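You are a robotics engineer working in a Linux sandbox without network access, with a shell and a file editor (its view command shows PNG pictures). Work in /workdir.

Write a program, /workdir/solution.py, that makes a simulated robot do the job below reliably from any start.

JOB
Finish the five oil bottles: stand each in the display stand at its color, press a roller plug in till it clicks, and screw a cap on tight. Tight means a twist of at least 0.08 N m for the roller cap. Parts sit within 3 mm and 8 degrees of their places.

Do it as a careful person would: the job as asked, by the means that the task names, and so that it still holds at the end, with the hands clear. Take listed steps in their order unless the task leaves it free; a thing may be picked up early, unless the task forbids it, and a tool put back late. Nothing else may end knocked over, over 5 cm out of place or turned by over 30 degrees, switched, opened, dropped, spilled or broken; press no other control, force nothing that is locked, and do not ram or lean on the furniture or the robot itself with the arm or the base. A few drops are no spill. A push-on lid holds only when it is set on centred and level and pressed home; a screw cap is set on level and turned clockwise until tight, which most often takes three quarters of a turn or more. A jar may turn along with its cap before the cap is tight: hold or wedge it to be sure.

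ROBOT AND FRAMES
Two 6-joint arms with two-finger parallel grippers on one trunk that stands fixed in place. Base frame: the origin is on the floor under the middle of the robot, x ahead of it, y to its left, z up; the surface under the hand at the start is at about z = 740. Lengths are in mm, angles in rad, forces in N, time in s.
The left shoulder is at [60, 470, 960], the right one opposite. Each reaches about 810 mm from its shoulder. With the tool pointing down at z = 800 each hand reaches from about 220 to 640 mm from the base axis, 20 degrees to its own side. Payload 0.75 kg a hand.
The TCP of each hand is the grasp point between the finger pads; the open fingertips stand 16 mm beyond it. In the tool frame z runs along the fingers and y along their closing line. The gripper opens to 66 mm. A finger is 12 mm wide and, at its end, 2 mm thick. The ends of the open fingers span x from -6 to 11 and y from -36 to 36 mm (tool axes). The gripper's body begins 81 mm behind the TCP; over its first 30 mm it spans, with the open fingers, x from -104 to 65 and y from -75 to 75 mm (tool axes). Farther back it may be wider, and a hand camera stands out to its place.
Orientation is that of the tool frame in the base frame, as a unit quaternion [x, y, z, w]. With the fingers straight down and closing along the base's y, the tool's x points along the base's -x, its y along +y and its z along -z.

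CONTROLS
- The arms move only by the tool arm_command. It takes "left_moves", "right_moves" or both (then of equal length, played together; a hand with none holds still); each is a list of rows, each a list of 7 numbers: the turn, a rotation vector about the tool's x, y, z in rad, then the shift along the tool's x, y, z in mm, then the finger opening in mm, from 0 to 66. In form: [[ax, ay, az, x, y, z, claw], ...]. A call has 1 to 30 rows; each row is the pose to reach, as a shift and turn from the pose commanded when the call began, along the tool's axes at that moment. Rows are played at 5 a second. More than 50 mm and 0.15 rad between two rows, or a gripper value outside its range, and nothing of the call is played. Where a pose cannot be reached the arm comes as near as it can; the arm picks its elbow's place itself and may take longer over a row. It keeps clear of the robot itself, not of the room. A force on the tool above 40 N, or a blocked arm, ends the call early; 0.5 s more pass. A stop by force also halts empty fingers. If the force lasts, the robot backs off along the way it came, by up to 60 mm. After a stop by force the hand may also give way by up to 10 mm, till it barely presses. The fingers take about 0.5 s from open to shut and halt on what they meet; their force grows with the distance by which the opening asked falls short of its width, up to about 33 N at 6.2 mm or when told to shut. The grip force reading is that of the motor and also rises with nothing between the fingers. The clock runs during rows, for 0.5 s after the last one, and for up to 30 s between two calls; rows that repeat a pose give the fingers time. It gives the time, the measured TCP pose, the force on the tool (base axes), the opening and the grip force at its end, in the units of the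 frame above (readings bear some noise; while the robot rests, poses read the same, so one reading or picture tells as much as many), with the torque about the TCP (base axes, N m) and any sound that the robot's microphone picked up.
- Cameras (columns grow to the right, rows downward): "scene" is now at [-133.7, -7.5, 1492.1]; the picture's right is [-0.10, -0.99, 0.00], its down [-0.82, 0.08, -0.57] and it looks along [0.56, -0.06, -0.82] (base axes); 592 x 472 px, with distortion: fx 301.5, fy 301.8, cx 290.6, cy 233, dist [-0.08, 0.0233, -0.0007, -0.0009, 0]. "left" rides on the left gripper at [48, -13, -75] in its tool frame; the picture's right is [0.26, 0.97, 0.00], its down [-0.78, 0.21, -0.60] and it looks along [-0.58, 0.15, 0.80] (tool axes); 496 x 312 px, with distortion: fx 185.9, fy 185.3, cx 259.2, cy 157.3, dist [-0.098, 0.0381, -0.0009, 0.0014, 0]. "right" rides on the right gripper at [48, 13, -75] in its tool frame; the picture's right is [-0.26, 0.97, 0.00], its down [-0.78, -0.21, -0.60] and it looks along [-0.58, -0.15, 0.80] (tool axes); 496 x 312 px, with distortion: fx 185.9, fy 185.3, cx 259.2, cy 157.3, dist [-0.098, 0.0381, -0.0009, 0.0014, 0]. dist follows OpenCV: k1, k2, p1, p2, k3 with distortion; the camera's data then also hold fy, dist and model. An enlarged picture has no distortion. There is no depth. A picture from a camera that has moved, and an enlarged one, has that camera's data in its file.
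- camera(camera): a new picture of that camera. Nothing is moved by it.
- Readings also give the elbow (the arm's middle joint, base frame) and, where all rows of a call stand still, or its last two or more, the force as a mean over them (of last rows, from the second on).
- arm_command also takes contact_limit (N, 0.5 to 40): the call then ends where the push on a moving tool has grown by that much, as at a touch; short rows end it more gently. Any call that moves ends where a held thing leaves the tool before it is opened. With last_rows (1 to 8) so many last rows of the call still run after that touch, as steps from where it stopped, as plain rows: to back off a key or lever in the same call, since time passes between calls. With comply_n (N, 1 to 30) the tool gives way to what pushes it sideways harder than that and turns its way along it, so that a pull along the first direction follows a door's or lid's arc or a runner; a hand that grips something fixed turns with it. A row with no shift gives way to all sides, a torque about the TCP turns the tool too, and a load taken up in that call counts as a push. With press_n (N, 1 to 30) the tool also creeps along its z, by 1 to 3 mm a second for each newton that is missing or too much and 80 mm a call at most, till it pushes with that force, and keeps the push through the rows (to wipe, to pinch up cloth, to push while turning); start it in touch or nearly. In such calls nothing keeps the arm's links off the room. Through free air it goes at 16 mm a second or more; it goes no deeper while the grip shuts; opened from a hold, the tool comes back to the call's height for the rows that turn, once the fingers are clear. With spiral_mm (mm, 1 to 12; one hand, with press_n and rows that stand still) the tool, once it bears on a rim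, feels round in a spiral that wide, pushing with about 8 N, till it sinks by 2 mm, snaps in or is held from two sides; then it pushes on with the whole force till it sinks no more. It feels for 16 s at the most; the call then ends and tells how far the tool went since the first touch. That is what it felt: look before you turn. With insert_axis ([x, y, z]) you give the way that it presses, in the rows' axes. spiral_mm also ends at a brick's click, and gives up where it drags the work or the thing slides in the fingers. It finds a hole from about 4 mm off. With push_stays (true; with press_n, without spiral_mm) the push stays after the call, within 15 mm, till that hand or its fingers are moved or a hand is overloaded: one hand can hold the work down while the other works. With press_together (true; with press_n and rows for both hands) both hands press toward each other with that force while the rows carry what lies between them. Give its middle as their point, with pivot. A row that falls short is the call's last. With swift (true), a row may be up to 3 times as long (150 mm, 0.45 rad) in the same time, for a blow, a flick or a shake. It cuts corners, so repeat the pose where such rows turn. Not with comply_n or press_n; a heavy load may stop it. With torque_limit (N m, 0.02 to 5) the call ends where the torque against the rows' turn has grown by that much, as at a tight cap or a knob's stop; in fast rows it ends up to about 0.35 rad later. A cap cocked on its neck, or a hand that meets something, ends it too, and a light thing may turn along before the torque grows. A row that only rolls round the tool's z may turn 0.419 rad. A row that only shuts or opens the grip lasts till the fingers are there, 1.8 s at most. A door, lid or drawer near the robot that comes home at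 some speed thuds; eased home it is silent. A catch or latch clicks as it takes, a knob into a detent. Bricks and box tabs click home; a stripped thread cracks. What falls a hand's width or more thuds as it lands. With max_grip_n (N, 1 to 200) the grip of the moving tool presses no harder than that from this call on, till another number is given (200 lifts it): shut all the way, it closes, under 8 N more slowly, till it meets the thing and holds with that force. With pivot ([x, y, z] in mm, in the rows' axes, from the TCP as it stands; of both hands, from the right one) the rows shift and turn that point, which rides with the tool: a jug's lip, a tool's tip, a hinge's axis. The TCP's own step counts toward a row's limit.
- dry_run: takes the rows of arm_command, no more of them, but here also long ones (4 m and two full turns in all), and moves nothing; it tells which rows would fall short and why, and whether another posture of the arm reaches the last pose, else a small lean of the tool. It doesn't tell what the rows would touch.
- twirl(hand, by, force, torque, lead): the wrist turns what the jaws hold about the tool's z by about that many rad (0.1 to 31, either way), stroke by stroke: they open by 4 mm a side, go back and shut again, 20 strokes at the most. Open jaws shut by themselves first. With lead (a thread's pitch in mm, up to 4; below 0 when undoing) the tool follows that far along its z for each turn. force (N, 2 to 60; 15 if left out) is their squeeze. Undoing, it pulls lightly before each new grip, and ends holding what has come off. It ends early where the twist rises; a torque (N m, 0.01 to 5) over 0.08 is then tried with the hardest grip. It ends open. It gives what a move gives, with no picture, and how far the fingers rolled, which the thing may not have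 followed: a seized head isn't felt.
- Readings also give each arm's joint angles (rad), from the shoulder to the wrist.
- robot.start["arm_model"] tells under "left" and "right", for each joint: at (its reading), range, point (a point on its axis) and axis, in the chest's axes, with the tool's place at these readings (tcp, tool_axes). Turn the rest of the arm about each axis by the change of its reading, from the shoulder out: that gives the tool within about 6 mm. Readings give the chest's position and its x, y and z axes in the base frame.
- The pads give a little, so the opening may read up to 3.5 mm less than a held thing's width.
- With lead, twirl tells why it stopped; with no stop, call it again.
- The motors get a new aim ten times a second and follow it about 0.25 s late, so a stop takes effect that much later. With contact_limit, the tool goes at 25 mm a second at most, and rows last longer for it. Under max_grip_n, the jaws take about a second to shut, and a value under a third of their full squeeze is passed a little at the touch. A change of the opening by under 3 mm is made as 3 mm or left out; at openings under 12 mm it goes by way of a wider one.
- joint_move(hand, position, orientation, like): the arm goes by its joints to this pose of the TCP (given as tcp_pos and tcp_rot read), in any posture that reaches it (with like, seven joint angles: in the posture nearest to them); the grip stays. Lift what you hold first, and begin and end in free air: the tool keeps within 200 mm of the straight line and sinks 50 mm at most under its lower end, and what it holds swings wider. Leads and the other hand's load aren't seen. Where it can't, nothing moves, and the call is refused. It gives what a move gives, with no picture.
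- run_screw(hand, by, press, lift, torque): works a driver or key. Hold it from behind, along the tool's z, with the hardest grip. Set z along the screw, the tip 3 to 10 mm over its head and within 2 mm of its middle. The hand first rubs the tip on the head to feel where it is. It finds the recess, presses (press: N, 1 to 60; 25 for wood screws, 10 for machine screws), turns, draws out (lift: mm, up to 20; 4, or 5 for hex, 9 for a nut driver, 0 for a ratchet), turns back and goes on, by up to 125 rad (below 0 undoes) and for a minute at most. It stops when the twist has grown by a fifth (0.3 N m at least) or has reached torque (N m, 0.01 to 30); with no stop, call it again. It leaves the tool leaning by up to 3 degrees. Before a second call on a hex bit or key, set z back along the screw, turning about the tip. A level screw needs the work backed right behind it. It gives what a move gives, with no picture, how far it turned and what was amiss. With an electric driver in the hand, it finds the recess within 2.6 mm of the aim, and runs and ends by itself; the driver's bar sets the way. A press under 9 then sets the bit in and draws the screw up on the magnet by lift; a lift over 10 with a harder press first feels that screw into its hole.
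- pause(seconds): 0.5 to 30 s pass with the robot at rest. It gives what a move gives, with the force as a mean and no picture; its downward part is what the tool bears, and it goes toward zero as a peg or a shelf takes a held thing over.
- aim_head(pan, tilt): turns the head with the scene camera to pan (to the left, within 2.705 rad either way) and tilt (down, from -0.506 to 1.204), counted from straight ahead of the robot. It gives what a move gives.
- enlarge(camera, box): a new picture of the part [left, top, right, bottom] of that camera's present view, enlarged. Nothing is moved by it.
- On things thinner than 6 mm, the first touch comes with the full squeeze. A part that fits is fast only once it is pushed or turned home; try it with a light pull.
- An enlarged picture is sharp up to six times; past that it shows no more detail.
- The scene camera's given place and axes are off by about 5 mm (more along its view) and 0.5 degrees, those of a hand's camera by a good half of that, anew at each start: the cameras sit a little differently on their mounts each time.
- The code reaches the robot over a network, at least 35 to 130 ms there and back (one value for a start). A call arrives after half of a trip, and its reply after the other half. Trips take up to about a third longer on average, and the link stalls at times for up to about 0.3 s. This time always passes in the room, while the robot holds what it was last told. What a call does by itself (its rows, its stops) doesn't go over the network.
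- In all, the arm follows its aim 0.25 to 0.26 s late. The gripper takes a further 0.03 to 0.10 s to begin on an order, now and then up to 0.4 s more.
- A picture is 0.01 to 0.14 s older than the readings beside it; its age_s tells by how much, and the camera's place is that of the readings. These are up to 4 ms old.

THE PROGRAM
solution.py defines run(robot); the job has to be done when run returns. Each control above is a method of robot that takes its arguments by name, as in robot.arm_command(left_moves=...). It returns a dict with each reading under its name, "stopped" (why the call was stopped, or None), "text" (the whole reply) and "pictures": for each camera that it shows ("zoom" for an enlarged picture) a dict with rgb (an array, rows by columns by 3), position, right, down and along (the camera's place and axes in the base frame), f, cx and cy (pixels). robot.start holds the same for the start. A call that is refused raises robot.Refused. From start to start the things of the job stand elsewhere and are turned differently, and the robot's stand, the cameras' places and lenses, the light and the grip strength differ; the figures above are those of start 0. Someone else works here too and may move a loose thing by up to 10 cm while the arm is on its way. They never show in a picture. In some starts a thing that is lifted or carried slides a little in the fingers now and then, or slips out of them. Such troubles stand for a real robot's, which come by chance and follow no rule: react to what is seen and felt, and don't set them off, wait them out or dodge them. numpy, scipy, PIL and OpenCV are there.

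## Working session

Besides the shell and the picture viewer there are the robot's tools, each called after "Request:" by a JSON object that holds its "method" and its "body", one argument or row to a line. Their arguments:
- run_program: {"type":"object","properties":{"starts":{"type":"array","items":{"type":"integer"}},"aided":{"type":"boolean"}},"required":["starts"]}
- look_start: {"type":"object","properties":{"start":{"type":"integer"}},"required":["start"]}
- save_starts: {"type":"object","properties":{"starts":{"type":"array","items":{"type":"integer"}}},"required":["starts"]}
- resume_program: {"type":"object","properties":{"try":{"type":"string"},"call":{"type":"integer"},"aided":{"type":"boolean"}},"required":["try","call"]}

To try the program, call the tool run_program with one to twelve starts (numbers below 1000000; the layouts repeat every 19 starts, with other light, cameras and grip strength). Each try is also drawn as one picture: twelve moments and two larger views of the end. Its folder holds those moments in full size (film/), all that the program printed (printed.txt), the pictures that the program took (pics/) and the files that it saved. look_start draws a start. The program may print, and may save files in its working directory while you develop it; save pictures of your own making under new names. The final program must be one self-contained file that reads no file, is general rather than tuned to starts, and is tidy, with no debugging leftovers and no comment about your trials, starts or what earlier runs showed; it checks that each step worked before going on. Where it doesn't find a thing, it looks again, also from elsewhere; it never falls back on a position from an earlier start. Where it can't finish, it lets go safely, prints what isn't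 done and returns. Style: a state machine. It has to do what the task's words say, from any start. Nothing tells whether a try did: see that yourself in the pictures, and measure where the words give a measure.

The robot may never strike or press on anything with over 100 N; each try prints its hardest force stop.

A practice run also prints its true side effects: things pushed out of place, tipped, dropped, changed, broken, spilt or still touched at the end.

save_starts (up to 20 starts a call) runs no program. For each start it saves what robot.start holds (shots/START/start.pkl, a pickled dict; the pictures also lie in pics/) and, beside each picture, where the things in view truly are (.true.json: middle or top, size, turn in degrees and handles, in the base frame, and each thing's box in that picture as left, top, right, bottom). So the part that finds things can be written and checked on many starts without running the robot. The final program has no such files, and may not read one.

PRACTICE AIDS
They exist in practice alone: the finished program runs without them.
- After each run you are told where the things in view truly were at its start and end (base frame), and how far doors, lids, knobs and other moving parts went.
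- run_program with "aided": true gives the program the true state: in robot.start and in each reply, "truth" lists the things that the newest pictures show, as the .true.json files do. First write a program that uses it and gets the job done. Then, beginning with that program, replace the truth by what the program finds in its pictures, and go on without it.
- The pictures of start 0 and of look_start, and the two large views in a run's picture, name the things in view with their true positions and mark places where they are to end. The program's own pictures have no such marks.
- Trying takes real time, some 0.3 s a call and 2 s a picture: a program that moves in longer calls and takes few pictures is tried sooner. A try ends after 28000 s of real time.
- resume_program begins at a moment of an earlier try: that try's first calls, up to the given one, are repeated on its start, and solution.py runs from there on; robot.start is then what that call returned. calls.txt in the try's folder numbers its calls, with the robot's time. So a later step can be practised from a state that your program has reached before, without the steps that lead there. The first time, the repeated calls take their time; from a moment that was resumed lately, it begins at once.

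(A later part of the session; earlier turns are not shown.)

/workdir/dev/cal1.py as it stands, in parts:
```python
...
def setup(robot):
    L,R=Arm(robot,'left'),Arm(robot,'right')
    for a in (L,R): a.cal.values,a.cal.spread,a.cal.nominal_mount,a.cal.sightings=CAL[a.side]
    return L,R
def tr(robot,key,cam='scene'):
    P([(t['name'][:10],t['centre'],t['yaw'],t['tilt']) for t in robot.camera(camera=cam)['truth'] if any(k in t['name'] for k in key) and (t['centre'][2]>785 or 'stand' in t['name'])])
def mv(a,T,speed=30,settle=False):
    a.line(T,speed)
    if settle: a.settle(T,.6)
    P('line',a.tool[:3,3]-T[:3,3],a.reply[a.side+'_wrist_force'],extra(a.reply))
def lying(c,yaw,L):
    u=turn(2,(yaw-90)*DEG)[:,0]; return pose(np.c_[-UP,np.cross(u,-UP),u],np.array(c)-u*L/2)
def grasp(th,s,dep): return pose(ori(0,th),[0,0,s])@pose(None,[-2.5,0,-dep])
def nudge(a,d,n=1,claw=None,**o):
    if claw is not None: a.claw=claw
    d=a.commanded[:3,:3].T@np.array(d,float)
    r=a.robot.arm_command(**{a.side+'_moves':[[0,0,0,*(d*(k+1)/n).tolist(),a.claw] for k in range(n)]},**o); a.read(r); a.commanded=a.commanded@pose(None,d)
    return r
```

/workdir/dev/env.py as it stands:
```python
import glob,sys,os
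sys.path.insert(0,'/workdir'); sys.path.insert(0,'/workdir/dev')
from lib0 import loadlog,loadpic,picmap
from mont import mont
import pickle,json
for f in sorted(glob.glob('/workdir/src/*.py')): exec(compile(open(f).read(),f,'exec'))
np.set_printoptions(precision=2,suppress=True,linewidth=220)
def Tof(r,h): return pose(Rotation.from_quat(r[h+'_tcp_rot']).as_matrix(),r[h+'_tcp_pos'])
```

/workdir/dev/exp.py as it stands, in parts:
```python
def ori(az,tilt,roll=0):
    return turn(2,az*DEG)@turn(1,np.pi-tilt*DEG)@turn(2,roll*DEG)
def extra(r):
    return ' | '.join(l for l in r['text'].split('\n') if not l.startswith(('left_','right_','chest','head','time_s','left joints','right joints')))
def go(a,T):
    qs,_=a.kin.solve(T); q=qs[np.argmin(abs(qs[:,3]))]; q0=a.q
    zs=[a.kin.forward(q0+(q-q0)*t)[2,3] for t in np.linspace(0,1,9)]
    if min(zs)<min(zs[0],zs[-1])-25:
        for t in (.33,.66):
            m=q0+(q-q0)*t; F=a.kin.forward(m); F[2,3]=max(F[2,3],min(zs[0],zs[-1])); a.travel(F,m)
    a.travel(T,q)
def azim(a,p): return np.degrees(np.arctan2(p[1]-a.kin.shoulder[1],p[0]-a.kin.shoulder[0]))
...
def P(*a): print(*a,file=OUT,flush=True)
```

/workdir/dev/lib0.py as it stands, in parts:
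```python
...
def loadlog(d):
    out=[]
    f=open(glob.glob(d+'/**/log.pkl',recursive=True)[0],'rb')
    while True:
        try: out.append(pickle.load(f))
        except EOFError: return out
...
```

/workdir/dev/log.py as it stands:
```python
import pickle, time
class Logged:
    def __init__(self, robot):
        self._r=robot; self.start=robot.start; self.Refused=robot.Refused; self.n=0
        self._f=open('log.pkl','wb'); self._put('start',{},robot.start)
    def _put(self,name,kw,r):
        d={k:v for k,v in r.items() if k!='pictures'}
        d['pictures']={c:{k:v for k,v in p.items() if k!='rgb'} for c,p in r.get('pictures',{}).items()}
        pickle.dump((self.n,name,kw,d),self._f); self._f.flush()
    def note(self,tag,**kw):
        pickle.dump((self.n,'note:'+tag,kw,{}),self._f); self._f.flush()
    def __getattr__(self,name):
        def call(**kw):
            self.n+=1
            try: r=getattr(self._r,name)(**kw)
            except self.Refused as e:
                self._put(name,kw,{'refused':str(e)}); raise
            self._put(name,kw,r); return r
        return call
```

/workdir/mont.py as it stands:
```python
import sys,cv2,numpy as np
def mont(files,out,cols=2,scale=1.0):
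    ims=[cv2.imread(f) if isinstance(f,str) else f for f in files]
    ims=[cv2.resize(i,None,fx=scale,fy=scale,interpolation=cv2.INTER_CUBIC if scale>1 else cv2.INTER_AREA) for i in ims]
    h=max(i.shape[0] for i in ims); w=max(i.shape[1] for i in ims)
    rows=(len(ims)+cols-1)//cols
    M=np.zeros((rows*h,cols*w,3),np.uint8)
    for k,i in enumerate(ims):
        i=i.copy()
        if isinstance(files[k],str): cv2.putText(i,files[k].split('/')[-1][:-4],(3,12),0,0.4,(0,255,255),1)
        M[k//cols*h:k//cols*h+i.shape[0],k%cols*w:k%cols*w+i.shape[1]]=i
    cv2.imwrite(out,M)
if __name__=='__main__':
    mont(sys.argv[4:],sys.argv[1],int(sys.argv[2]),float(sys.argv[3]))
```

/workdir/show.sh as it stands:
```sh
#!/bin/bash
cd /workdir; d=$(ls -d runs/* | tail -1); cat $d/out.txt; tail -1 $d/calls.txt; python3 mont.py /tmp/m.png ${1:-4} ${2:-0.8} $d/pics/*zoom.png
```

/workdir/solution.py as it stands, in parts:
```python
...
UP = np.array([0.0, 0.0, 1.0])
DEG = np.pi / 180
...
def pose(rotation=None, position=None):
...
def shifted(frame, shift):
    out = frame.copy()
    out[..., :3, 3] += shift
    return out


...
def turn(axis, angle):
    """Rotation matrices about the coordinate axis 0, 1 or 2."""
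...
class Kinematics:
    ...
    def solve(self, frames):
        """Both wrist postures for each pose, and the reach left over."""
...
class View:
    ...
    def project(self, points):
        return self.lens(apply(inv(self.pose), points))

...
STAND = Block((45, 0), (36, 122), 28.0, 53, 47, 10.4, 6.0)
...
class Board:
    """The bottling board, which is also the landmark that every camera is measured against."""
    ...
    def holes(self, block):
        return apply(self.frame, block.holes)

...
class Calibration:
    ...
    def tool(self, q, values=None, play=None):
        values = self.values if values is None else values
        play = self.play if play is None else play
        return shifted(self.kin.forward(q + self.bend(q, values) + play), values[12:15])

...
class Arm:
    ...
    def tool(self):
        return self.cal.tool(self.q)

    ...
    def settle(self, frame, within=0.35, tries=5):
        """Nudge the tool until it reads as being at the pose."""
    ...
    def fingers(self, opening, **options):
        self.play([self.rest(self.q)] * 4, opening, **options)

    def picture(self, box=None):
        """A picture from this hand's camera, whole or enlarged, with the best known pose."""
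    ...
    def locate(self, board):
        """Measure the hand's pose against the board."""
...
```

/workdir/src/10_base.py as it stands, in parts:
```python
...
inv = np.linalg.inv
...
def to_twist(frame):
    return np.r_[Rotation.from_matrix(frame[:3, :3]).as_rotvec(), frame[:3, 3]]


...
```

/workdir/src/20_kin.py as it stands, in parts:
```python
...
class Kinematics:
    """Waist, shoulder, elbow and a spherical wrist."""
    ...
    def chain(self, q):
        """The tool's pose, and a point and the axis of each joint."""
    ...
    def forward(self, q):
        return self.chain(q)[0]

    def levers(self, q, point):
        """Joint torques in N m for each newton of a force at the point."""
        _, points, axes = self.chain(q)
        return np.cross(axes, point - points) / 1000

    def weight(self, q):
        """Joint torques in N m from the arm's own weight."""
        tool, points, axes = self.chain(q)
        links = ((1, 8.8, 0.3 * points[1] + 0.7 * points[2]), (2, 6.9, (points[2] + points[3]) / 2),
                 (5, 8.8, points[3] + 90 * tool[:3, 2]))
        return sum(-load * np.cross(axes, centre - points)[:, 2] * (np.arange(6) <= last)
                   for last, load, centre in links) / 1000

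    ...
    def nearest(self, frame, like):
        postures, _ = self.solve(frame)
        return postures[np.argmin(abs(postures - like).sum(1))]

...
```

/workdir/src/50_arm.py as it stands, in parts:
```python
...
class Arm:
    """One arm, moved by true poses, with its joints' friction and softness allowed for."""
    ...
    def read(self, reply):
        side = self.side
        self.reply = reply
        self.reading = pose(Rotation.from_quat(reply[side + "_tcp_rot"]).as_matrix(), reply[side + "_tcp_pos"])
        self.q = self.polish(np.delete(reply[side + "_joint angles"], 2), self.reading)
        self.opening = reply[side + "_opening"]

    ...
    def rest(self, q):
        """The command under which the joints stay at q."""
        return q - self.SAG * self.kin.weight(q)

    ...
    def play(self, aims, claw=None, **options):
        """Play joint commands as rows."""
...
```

```bash
cd /workdir && cat >> dev/exp.py <<'E'
def bestaz(a,h,G,pref=0):
    az=azim(a,h)+np.arange(-70,71,5.)
    Ts=np.array([pose(turn(2,x*DEG),h)@G for x in az]); qs,left=a.kin.solve(Ts)
    ok=(abs(qs[:,0,4])>.4)&(left>20)
    return az[np.argmin(np.where(ok,abs(az-azim(a,h)-pref),999))]
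E
cat > dev/e5.py <<'E'
def run(robot):
    robot=Logged(robot); L,R=setup(robot)
    board=Board(pose(None,[437,-10,749]))
    m=abs(board.points[:,2]-777)<.1; board.points[m]+=[4,-2,0]
    G=grasp(55,14.5,13)
    for c,yaw,k,off in (([397,-116,756.2],-97,3,[0,0,0]),([370,-64,756.2],-65,2,[1,-1,0])):
        g=lying(c,yaw,23)@G
        go(R,shifted(g,[0,0,130])); R.fingers(30); mv(R,shifted(g,[0,0,25])); v=R.locate(board); P(v.matches,v.share)
        u=v.project(c); R.picture([u[0]-45,u[1]-28,u[0]+45,u[1]+28])
        mv(R,g,20,True); R.fingers(0); P(R.opening); mv(R,shifted(g,[0,0,130]))
        h=board.holes(STAND)[k]+[4,-2,0]; h[2]=826
        g=pose(turn(2,bestaz(R,h,G,-5)*DEG),h+off)@G
        go(R,shifted(g,[0,0,50])); mv(R,shifted(g,[0,0,5])); t=R.tool; v=R.locate(board); P(v.matches,v.share,R.tool[:3,3]-t[:3,3],R.q)
        R.settle(shifted(g,[0,0,4]),.6)
        u=v.project(h+[0,0,8]); box=[u[0]-65,u[1]-41,u[0]+65,u[1]+41]; R.picture(box); P(R.tool[:3,3]-g[:3,3])
        for i in range(12):
            r=nudge(R,[0,0,-3]); P(i,R.tool[:3,3]-g[:3,3],r['right_wrist_force'],extra(r))
            if i in (5,11): R.picture(box)
        if k==3:
          for f in (8,15,22,30):
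            r=nudge(R,[0,0,0],15,press_n=f,insert_axis=(R.tool[:3,:3].T@-UP).tolist()); P(f,R.tool[:3,3]-g[:3,3],r['right_wrist_force'],extra(r))
            R.picture(box)
            if 'click' in r['text']: break
        R.fingers(28); R.picture(box); nudge(R,[0,0,60],6); go(R,shifted(g,[-50,-100,170])); tr(robot,['plug','bottle','stand'])
    robot.enlarge(camera='scene',box=[255,150,355,230])
    robot.pause(seconds=.5)
E
cat > build_exp.sh <<'E'
#!/bin/bash
cd /workdir; cat src/[1-5]*.py dev/log.py dev/exp.py dev/cal1.py dev/$1.py > solution.py
E
chmod +x build_exp.sh; ./build_exp.sh e5
```

```text
(no output)
```

Request:
{"method": "resume_program", "body": {
  "try": "runs/006_start1",
  "call": 133,
  "aided": true
}}

```text
start 1: the program ran to its end; ended at 323 s after 93 calls; force stops 1, the hardest at 40 N; side effects: none; picture: runs/013_start1/film.png
truly, at the start (base frame, mm): lavender blend bottle middle [308.0, 154.0, 783.0], turned 16.0 degrees; mint blend bottle middle [405.0, 263.0, 783.0], turned 121.0 degrees; rose blend bottle middle [380.0, 6.0, 783.0], turned -163.0 degrees; lemon blend bottle middle [331.0, 240.0, 783.0], turned -94.0 degrees; juniper blend bottle middle [410.0, 189.0, 783.0], turned 103.0 degrees; roller plug middle [370.0, -64.0, 756.0], turned -65.0 degrees; roller cap middle [426.0, -158.0, 759.0], turned -6.0 degrees; roller plug middle [397.0, -116.0, 756.0], turned -97.0 degrees; roller cap middle [437.0, -235.0, 765.0], turned 0.0 degrees; roller plug middle [327.0, -191.0, 756.0], turned -21.0 degrees; roller cap middle [437.0, -285.0, 765.0], turned 0.0 degrees; roller plug middle [406.0, -210.0, 756.0], turned 88.0 degrees; roller cap middle [529.0, -192.0, 759.0], turned -27.0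 degrees; roller plug middle [352.0, -345.0, 747.0], turned -125.0 degrees; roller cap middle [594.0, -251.0, 750.0], turned 88.0 degrees; display stand middle [482.0, -10.0, 763.0], turned -90.0 degrees
truly, at the end (base frame, mm): lavender blend bottle middle [308.0, 160.0, 783.0], turned 16.0 degrees; mint blend bottle middle [496.0, 56.0, 791.0], turned 104.0 degrees; rose blend bottle middle [497.0, 8.0, 791.0], turned -151.0 degrees; lemon blend bottle middle [497.0, -38.0, 791.0], turned -101.0 degrees; juniper blend bottle middle [411.0, 194.0, 783.0], turned 103.0 degrees; roller plug middle [440.0, 14.0, 756.0], turned 149.0 degrees; roller cap middle [426.0, -153.0, 759.0], turned -6.0 degrees; roller plug middle [598.0, 24.0, 747.0], turned -77.0 degrees; roller cap middle [436.0, -230.0, 765.0], turned 0.0 degrees; roller plug middle [324.0, -185.0, 756.0], turned -21.0 degrees; roller cap middle [436.0, -280.0, 765.0], turned 0.0 degrees; roller plug middle [405.0, -208.0, 756.0], turned 88.0 degrees; roller cap middle [529.0, -188.0, 759.0], turned -27.0 degrees; roller plug middle [352.0, -345.0, 747.0], turned -125.0 degrees; roller cap middle [594.0, -251.0, 750.0], turned 88.0 degrees; display stand middle [488.0, 9.0, 763.0], turned -89.0 degrees
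```

```bash
cd /workdir && ./show.sh 4 0.8
```

```text
line [-0.45 -0.9   0.1 ] [0.4, 0.0, -1.1] 
129 0.6386138613861386
line [-0.5  -1.86 -0.03] [-0.3, -1.1, -2.1] 
13.3
line [ 0.6  -0.27  0.05] [2.4, 4.9, 0.3] 
line [-0.52  0.17  1.85] [0.6, 1.7, -0.6] 
94 0.6527777777777778 [ 0.35  0.59 -0.61] [ 1.02  0.8   1.32 -1.31  0.46  1.61]
[-0.34  0.06  3.43]
0 [0.3  0.34 5.33] [-3.3, -3.5, 0.9] 
1 [0.64 0.64 5.86] [-0.3, -1.4, 1.0] 
2 [0.76 0.64 6.19] [-2.4, -4.6, 3.1] 
3 [1.37 1.18 7.38] [0.5, 0.2, 4.1] 
4 [1.47 1.26 4.4 ] [-2.7, -4.0, 4.0] 
5 [1.54 1.37 1.48] [-2.1, -2.8, 4.0] 
6 [ 1.59  1.47 -0.85] [-2.8, -3.8, 4.3] 
7 [ 1.93  1.77 -1.02] [-4.6, -6.2, 5.7] 
8 [ 2.51  2.1  -1.02] [-4.0, -7.1, 6.5] 
9 [ 2.77  2.61 -1.18] [-4.1, -5.6, 7.6] 
10 [ 3.09  3.   -1.14] [-6.8, -9.9, 10.5] 
11 [ 3.48  3.62 -1.96] [-4.5, -8.8, 10.2] 
8 [ 3.72  4.64 -2.11] [-6.7, -8.2, 11.1] 
15 [ 5.31  6.67 -2.7 ] [-7.3, -11.8, 18.3] 
22 [ 8.83  9.85 -7.45] [-9.6, -15.1, 25.7] 
30 [11.69 12.88 -7.27] [1.0, 1.4, 2.4] stops so far: 1, the hardest at 40 N | stopped in row 7 (right hand): the force on the tool passed its limit at 40 N (the readings are from after the stop); the commanded pose is now the measured one
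[('mint blend', [499.0, 41.0, 791.0], 105.0, 0), ('rose blend', [500.0, -6.0, 791.0], -154.0, 0), ('lemon blen', [500.0, -53.0, 791.0], -106.0, 0), ('display st', [491.0, -6.0, 763.0], -90.0, 0)]
line [-0.62 -0.19 -0.03] [-0.3, -0.9, 0.3] stops so far: 1, the hardest at 40 N
72 0.7272727272727273
line [1.45 1.6  4.71] [-1.8, -1.2, 3.0] stops so far: 1, the hardest at 40 N
0.0
line [ 1.18  0.57 -0.73] [0.6, 3.2, -1.8] stops so far: 1, the hardest at 40 N
line [-1.16 -0.37  0.85] [-3.3, -5.7, -0.1] stops so far: 1, the hardest at 40 N
83 0.4715909090909091 [ 0.37 -0.04 -0.55] [ 0.98  0.7   1.53 -1.49  0.45  1.81]
[0.21 0.03 3.42]
0 [0.5  0.63 5.14] [-0.3, 0.2, 1.0] stops so far: 1, the hardest at 40 N
1 [0.87 1.44 6.52] [1.8, 2.7, 0.3] stops so far: 1, the hardest at 40 N
2 [1.1  2.14 7.04] [-0.1, 0.5, 2.3] stops so far: 1, the hardest at 40 N
3 [1.48 2.69 7.23] [-0.2, -0.7, 3.9] stops so far: 1, the hardest at 40 N
4 [1.53 2.31 3.01] [-2.0, -2.4, 4.2] stops so far: 1, the hardest at 40 N
5 [1.48 2.34 0.19] [-0.7, -1.6, 3.7] stops so far: 1, the hardest at 40 N
6 [ 1.6   2.34 -1.58] [-1.9, -1.6, 4.4] stops so far: 1, the hardest at 40 N
7 [ 1.66  2.37 -5.5 ] [-0.8, -1.6, 3.8] stops so far: 1, the hardest at 40 N
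8 [ 1.61  2.29 -8.33] [-0.8, -1.7, 4.0] stops so far: 1, the hardest at 40 N
9 [  1.46   2.24 -11.65] [-1.1, -1.8, 4.2] stops so far: 1, the hardest at 40 N
10 [  1.28   2.43 -15.41] [-3.3, -3.0, 4.3] stops so far: 1, the hardest at 40 N
11 [  1.56   2.4  -17.11] [-1.3, -1.7, 4.1] stops so far: 1, the hardest at 40 N
[('mint blend', [496.0, 56.0, 791.0], 104.0, 0), ('rose blend', [497.0, 8.0, 791.0], -151.0, 0), ('lemon blen', [497.0, -38.0, 791.0], -101.0, 0), ('display st', [488.0, 9.0, 763.0], -89.0, 0)]
226 323.4 s pause
```

View /tmp/m.png

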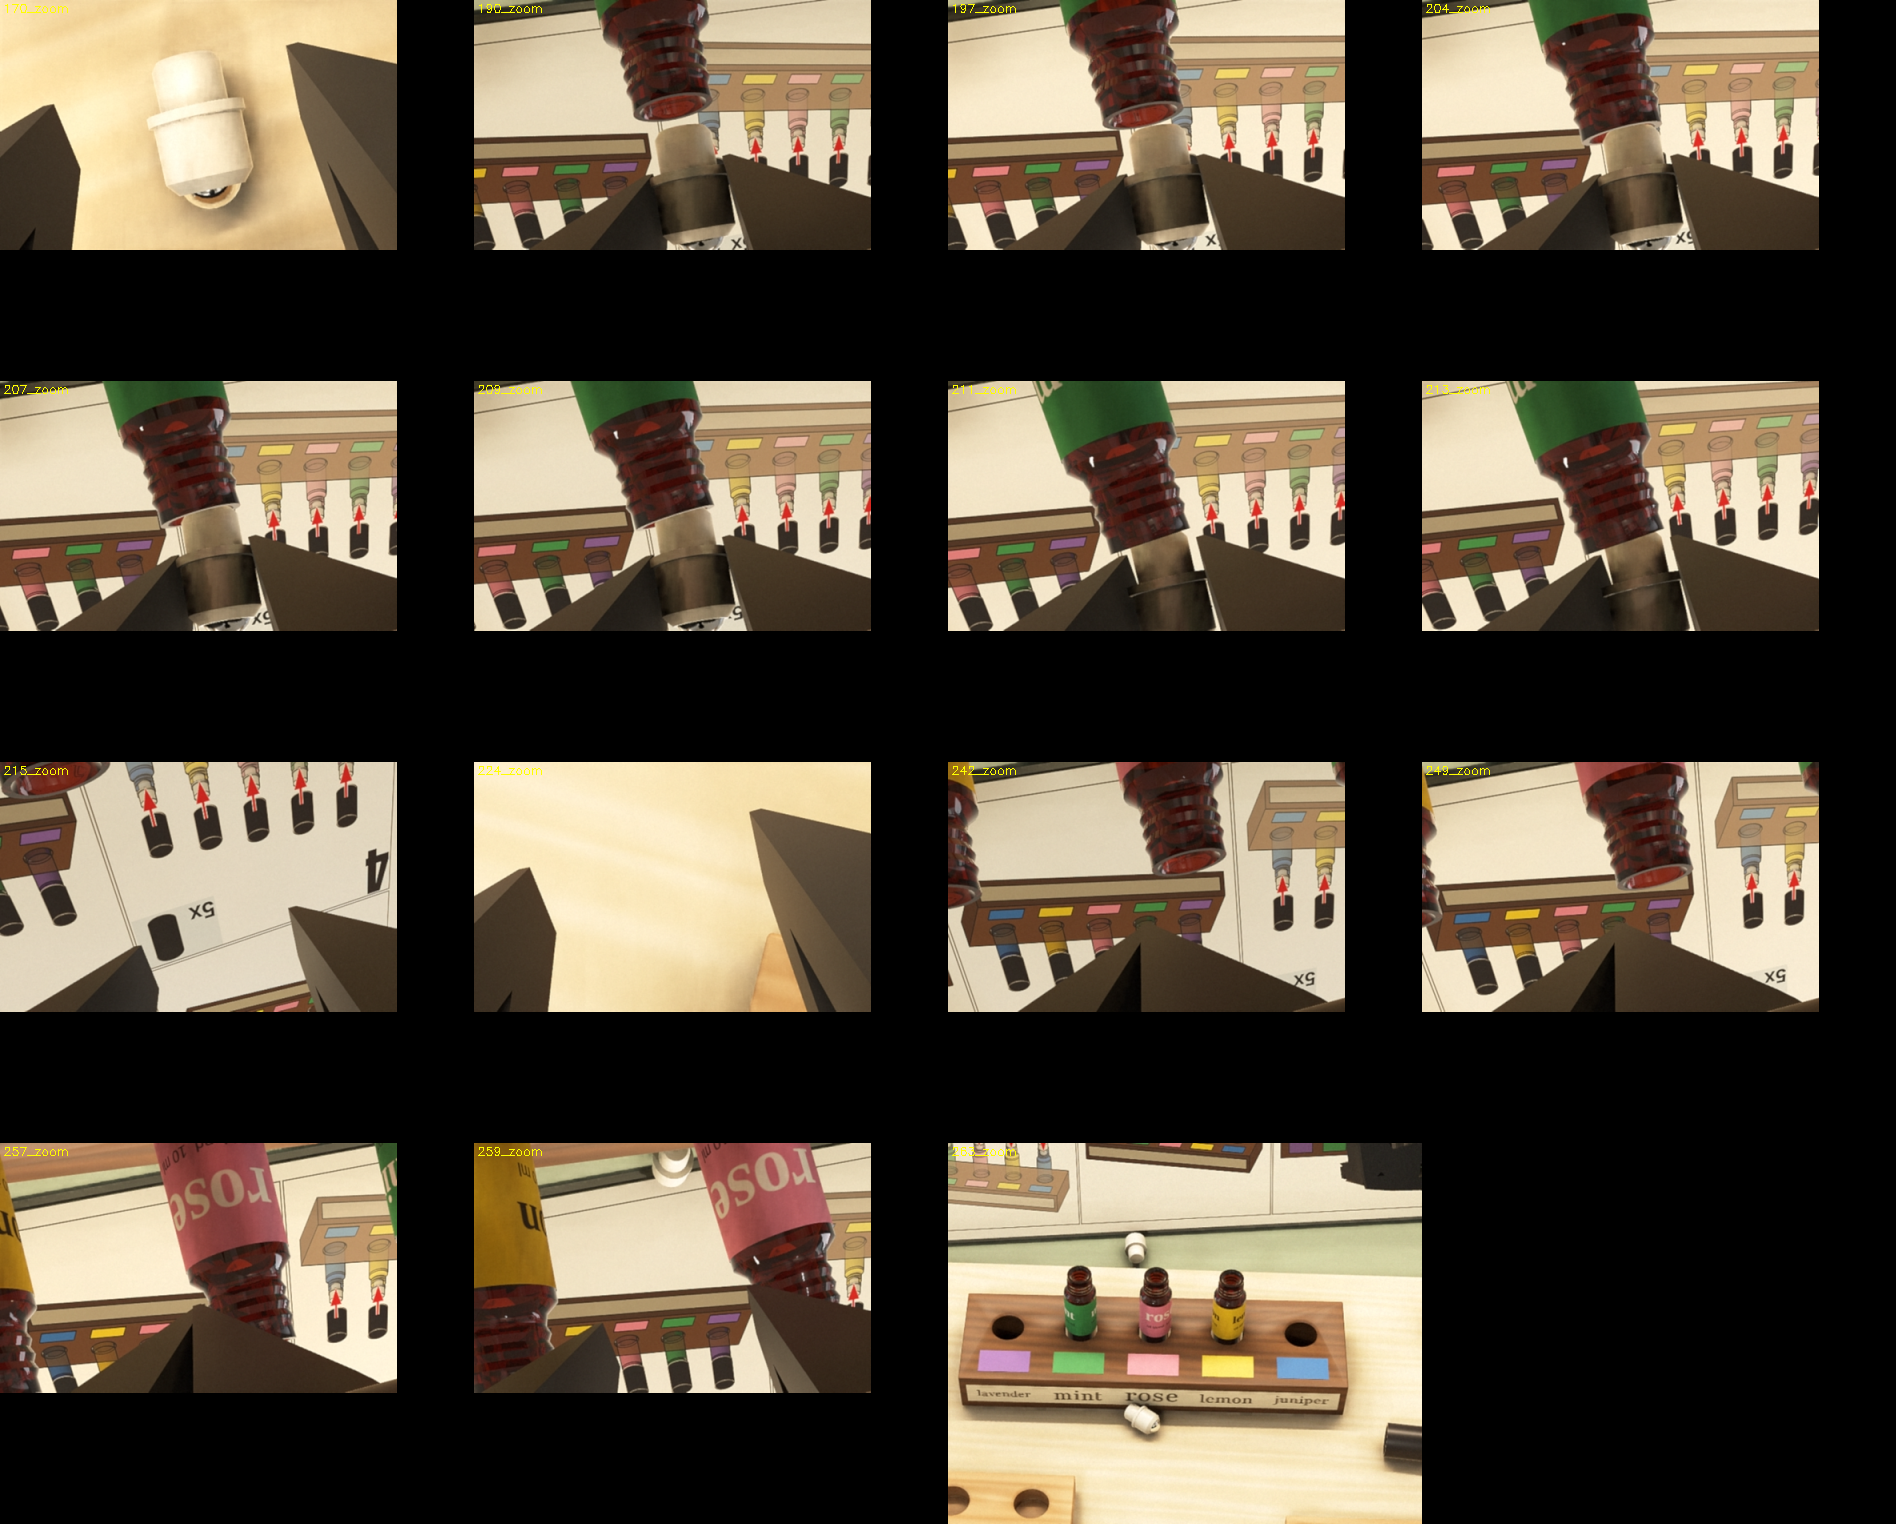

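```bash
cd /workdir && cat dev/e4.py; cat > dev/e6.py <<'E'
def run(robot):
    robot=Logged(robot); L,R=setup(robot)
    go(R,pose(ori(45,30),[494,-10,900]))
    base=R.kin.nearest(R.commanded,R.q); base=R.rest(R.q)
    data=[]
    def step(aim,n=3):
        R.play([aim]*n); data.append((aim.copy(),R.q.copy(),R.reply['right_wrist_force'],R.reply['right_ft_torque'],R.reply['time_s']))
    for i in range(4): step(base,10)
    for j,s in enumerate([1,4,3,3,2,3]):
        for k in list(range(1,11))+list(range(9,-11,-1))+list(range(-8,1,2)):
            a=base.copy(); a[j]+=k*s*1e-3; step(a)
    pickle.dump(data,open('data.pkl','wb'))
E
./build_exp.sh e6
```

```text
def run(robot):
    robot=Logged(robot)
    np.set_printoptions(formatter={'float':lambda x:'%.1f'%x})
    L,a=Arm(robot,'left'),Arm(robot,'right')
    park(L)
    for T in (pose(ori(0,0),[450,-470,900]),pose(ori(45,25),[450,-80,870])):
      go(a,T)
      for j,st,n in ((5,.0015,36),(4,.0015,36),(0,.0004,24)):
        c0=a.rest(a.q)+np.eye(6)[j]*.012; a.play([c0]*3); q0=a.q; out=[]
        for i in range(n):
            a.play([c0+np.eye(6)[j]*st*(i+1)]*2); out.append((a.q-q0)[j]*1000)
        P(j,st,np.array(out))
```

Request:
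{"method": "resume_program", "body": {
  "try": "runs/006_start1",
  "call": 133
}}

```text
start 1: the program ran to its end; ended at 456 s after 217 calls; force stops 0; side effects: none; picture: runs/014_start1/film.png
truly, at the start (base frame, mm): lavender blend bottle middle [308.0, 154.0, 783.0], turned 16.0 degrees; mint blend bottle middle [405.0, 263.0, 783.0], turned 121.0 degrees; rose blend bottle middle [380.0, 6.0, 783.0], turned -163.0 degrees; lemon blend bottle middle [331.0, 240.0, 783.0], turned -94.0 degrees; juniper blend bottle middle [410.0, 189.0, 783.0], turned 103.0 degrees; roller plug middle [370.0, -64.0, 756.0], turned -65.0 degrees; roller cap middle [426.0, -158.0, 759.0], turned -6.0 degrees; roller plug middle [397.0, -116.0, 756.0], turned -97.0 degrees; roller cap middle [437.0, -235.0, 765.0], turned 0.0 degrees; roller plug middle [327.0, -191.0, 756.0], turned -21.0 degrees; roller cap middle [437.0, -285.0, 765.0], turned 0.0 degrees; roller plug middle [406.0, -210.0, 756.0], turned 88.0 degrees; roller cap middle [529.0, -192.0, 759.0], turned -27.0 degrees; roller plug middle [352.0, -345.0, 747.0], turned -125.0 degrees; roller cap middle [594.0, -251.0, 750.0], turned 88.0 degrees; display stand middle [482.0, -10.0, 763.0], turned -90.0 degrees
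truly, at the end (base frame, mm): lavender blend bottle middle [308.0, 154.0, 783.0], turned 16.0 degrees; mint blend bottle middle [494.0, 35.0, 791.0], turned 106.0 degrees; rose blend bottle middle [494.0, -12.0, 791.0], turned -154.0 degrees; lemon blend bottle middle [495.0, -59.0, 791.0], turned -105.0 degrees; juniper blend bottle middle [410.0, 189.0, 783.0], turned 103.0 degrees; roller plug middle [370.0, -64.0, 756.0], turned -65.0 degrees; roller cap middle [426.0, -158.0, 759.0], turned -6.0 degrees; roller plug middle [397.0, -116.0, 756.0], turned -97.0 degrees; roller cap middle [437.0, -235.0, 765.0], turned 0.0 degrees; roller plug middle [327.0, -191.0, 756.0], turned -21.0 degrees; roller cap middle [437.0, -285.0, 765.0], turned 0.0 degrees; roller plug middle [406.0, -210.0, 756.0], turned 88.0 degrees; roller cap middle [529.0, -192.0, 759.0], turned -27.0 degrees; roller plug middle [352.0, -345.0, 747.0], turned -125.0 degrees; roller cap middle [594.0, -251.0, 750.0], turned 88.0 degrees; display stand middle [486.0, -12.0, 763.0], turned -90.0 degrees
```

```bash
cd /workdir && python3 -c "import matplotlib; print(matplotlib.__version__)"; cat > /tmp/a.py <<'E'
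exec(open('/workdir/dev/env.py').read())
d=sorted(glob.glob('runs/*'))[-1]
D=pickle.load(open(d+'/data.pkl','rb'))
A=np.array([x[0] for x in D]);Q=np.array([x[1] for x in D])
img=np.full((6*150,len(D)*6,3),255,np.uint8)
for j in range(6):
    sc=[5,1.6,2,2,3,2][j]
    for arr,col in ((A[:,j]-A[0,j],(0,0,255)),(Q[:,j]-A[0,j],(255,0,0))):
        pts=np.c_[np.arange(len(D))*6,j*150+75-arr*1000*sc].astype(np.int32); cv2.polylines(img,[pts],False,col,1,cv2.LINE_AA)
        for p in pts: cv2.circle(img,tuple(map(int,p)),1,col,-1)
cv2.imwrite('/tmp/m.png',img)
E
python3 /tmp/a.py
```

```text
Traceback (most recent call last):
  File "<string>", line 1, in <module>
    import matplotlib; print(matplotlib.__version__)
    ^^^^^^^^^^^^^^^^^
ModuleNotFoundError: No module named 'matplotlib'
```

View /tmp/m.png

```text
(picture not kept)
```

```bash
cd /workdir; cat > /tmp/a.py <<'E'
exec(open('/workdir/dev/env.py').read())
d='runs/014_start1'
lg=loadlog(d); st=lg[0][3]; kin=Kinematics(st['arm_model']['right'],st['chest position'])
D=pickle.load(open(d+'/data.pkl','rb'))
K=Arm.STIFFNESS
E=[];AIM=[];C=[]
for a,q,F,M,t in D:
    T,pts,ax=kin.chain(q)
    tau=kin.levers(q,pts[3])@np.array(F)+ax@np.array(M)
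    aim=q-Arm.SAG*kin.weight(q)-tau/K
    Ta,Tc=kin.forward(aim),kin.forward(a)
    E.append(np.r_[to_twist(Ta@inv(Tc))[:3]*1000,Ta[:3,3]-Tc[:3,3],(aim-a)*1000]); AIM.append(Ta);C.append(Tc)
E=np.array(E);AIM=np.array(AIM);C=np.array(C)
np.set_printoptions(precision=1)
for i in list(range(0,12))+list(range(39,60)): print(i,E[i])
print(E.std(0))
def test(name,f,g):
    for step in steps:
      for mode,fn in (('round',np.round),):
        Rq=g(fn(f(Rotation.from_matrix(C[:,:3,:3]))/step)*step).as_matrix()
        e=Rotation.from_matrix(Rq@C[:,:3,:3].transpose(0,2,1)).as_rotvec()*1000
        print(name,round(step,4),['%.2f'%np.corrcoef(e[:,k],E[:,k])[0,1] for k in range(3)])
steps=[.005,.01,DEG,.02]
test('quat',lambda r:r.as_quat(),Rotation.from_quat)
test('rotvec',lambda r:r.as_rotvec(),Rotation.from_rotvec)
test('xyz',lambda r:r.as_euler('xyz'),lambda x:Rotation.from_euler('xyz',x))
E
python3 /tmp/a.py
```

```text
0 [ -1.5  -5.3  -9.4   5.2  -5.3   2.9 -10.5  -5.5   0.9  -4.9   2.1  -0.3]
1 [-0.6 -4.2  4.9 -1.3  0.6  2.3  2.7 -5.2  2.6 -2.4  0.2 -2.1]
2 [  6.9  -7.5   1.    0.5  -0.1   7.   -0.8 -10.8  -0.6   0.5   1.2  -2.4]
3 [ 12.3  -8.   -2.4   0.8  -0.3   9.9  -1.8 -15.3  -0.8   2.4   1.6   0. ]
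4 [ 4.6 -8.2 -0.6  1.8 -1.2  5.9 -3.1 -8.8 -0.7 -1.5  0.5 -2.7]
5 [ -1.1 -10.6  10.2  -0.4   0.5   5.2   1.7  -8.2  -0.5  -3.3   2.1  -9.5]
6 [  2.9 -13.1   4.7   0.2   1.2   8.9   2.7  -9.6  -8.6  -7.2   7.3  -1.1]
7 [  1.5 -11.7   8.9  -2.1   2.8   8.7   7.1  -9.9  -8.2  -7.1   9.2  -1.1]
8 [-1.4 -8.   6.6 -1.5  1.4  6.4  4.7 -8.1 -5.5 -6.1  9.3 -1.4]
9 [11.7 -5.1  4.6 -2.2  3.2  7.   4.9 -9.3 -2.6  4.5 -0.3 -0.8]
10 [ 2.3 -9.   6.  -0.5  1.2  4.9  2.6 -6.3 -2.3 -3.3  0.8 -3.3]
11 [ 10.9 -11.9  14.2  -5.3   6.4   9.8  13.1 -12.6  -4.7  -1.1   1.1  -1.1]
39 [ 3.8 -2.1 15.1 -6.   6.   5.8 12.6 -5.9 -7.6  3.6  9.1 -4.5]
40 [ 11.6  -5.5  -5.1   1.8  -0.8   3.6  -3.7  -7.6   6.1   2.8 -10.8   1.7]
41 [ -1.1 -14.8  -1.3   3.8  -3.2   7.2  -5.4 -10.7  -1.5 -10.6   3.   -2.3]
42 [ 15.5 -15.6  -4.1   1.8   0.5   9.2  -0.6 -14.5   3.1  -4.8 -10.4   6.2]
43 [ -7.7  -6.7  11.4  -3.4   2.9  -1.1   9.3   1.    1.8 -10.9  -1.5   0.7]
44 [  1.8 -12.7   2.7   0.4  -0.2   6.1   1.2 -10.9   2.8  -9.   -1.8   0.9]
45 [ 9.9  9.2 -5.2 -4.3  3.1  2.9  6.7 -6.   1.3  7.5  3.9 11.7]
46 [ 14.7  -6.7  -2.   -0.7   2.2   6.1   2.6 -10.3   3.5   2.   -8.4   5.4]
47 [ 0.6 -4.3 16.7 -7.8  6.8  3.1 17.  -6.   1.4 -3.7  1.3  1.4]
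48 [ 3.7 -7.  11.8 -5.8  6.   3.1 14.2 -5.1  1.6 -5.4 -3.7  4.6]
49 [-1.2 -5.3  9.  -3.8  3.2  3.4  9.  -5.8 -0.1 -5.7  3.3  1.5]
50 [-5.8 -2.8 -0.2  0.3 -0.6  3.4  0.7 -3.  -6.9 -7.2 12.4  2.3]
51 [16.4 -3.  -4.1 -0.6  2.7  8.5  2.3 -9.9 -5.9  5.7  1.9  5.9]
52 [ 3.8  6.5 -7.5  1.1 -0.9  3.9 -3.5 -2.5 -9.5  6.5 13.6  2.2]
53 [  8.  -12.7   5.4  -2.1   3.9   6.8   8.1  -8.9  -1.5  -7.4  -3.7   5.6]
54 [ -4.3  -9.7   3.6  -0.1   0.1   5.6   2.7  -7.   -5.  -10.9   8.7   1.3]
55 [ 13.9   0.3 -10.5   1.2   0.3   4.5  -2.2  -5.4  -2.    4.8  -2.4   8.8]
56 [ 3.5  7.7 -8.2  0.4  0.1  1.7 -1.2  1.5 -9.9  4.8 11.2  6.4]
57 [ 4.7 -2.3 -2.3  0.2  0.8  2.9  0.7 -2.7 -3.3 -0.6  1.2  3.7]
58 [  5.3 -18.7   7.   -0.6   2.6   7.2   5.8  -9.4  -1.1 -11.8  -5.9   2. ]
59 [ 9.6 -4.4 -2.8  0.7  0.7  5.9 -0.5 -6.7 -4.3  2.   1.   2.2]
[5.7 6.  7.7 2.9 2.7 2.2 6.4 3.8 4.4 5.8 6.2 3.6]
quat 0.005 ['0.05', '-0.00', '-0.20']
quat 0.01 ['0.05', '0.15', '0.12']
quat 0.0175 ['-0.02', '0.03', '0.21']
quat 0.02 ['-0.04', '-0.08', '-0.03']
rotvec 0.005 ['0.07', '0.03', '0.01']
rotvec 0.01 ['-0.01', '0.07', '-0.12']
rotvec 0.0175 ['0.03', '0.10', '0.06']
rotvec 0.02 ['0.10', '-0.11', '0.08']
xyz 0.005 ['-0.07', '0.06', '-0.07']
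xyz 0.01 ['0.02', '0.03', '0.10']
xyz 0.0175 ['-0.14', '0.00', '-0.03']
xyz 0.02 ['0.03', '-0.09', '0.08']
```

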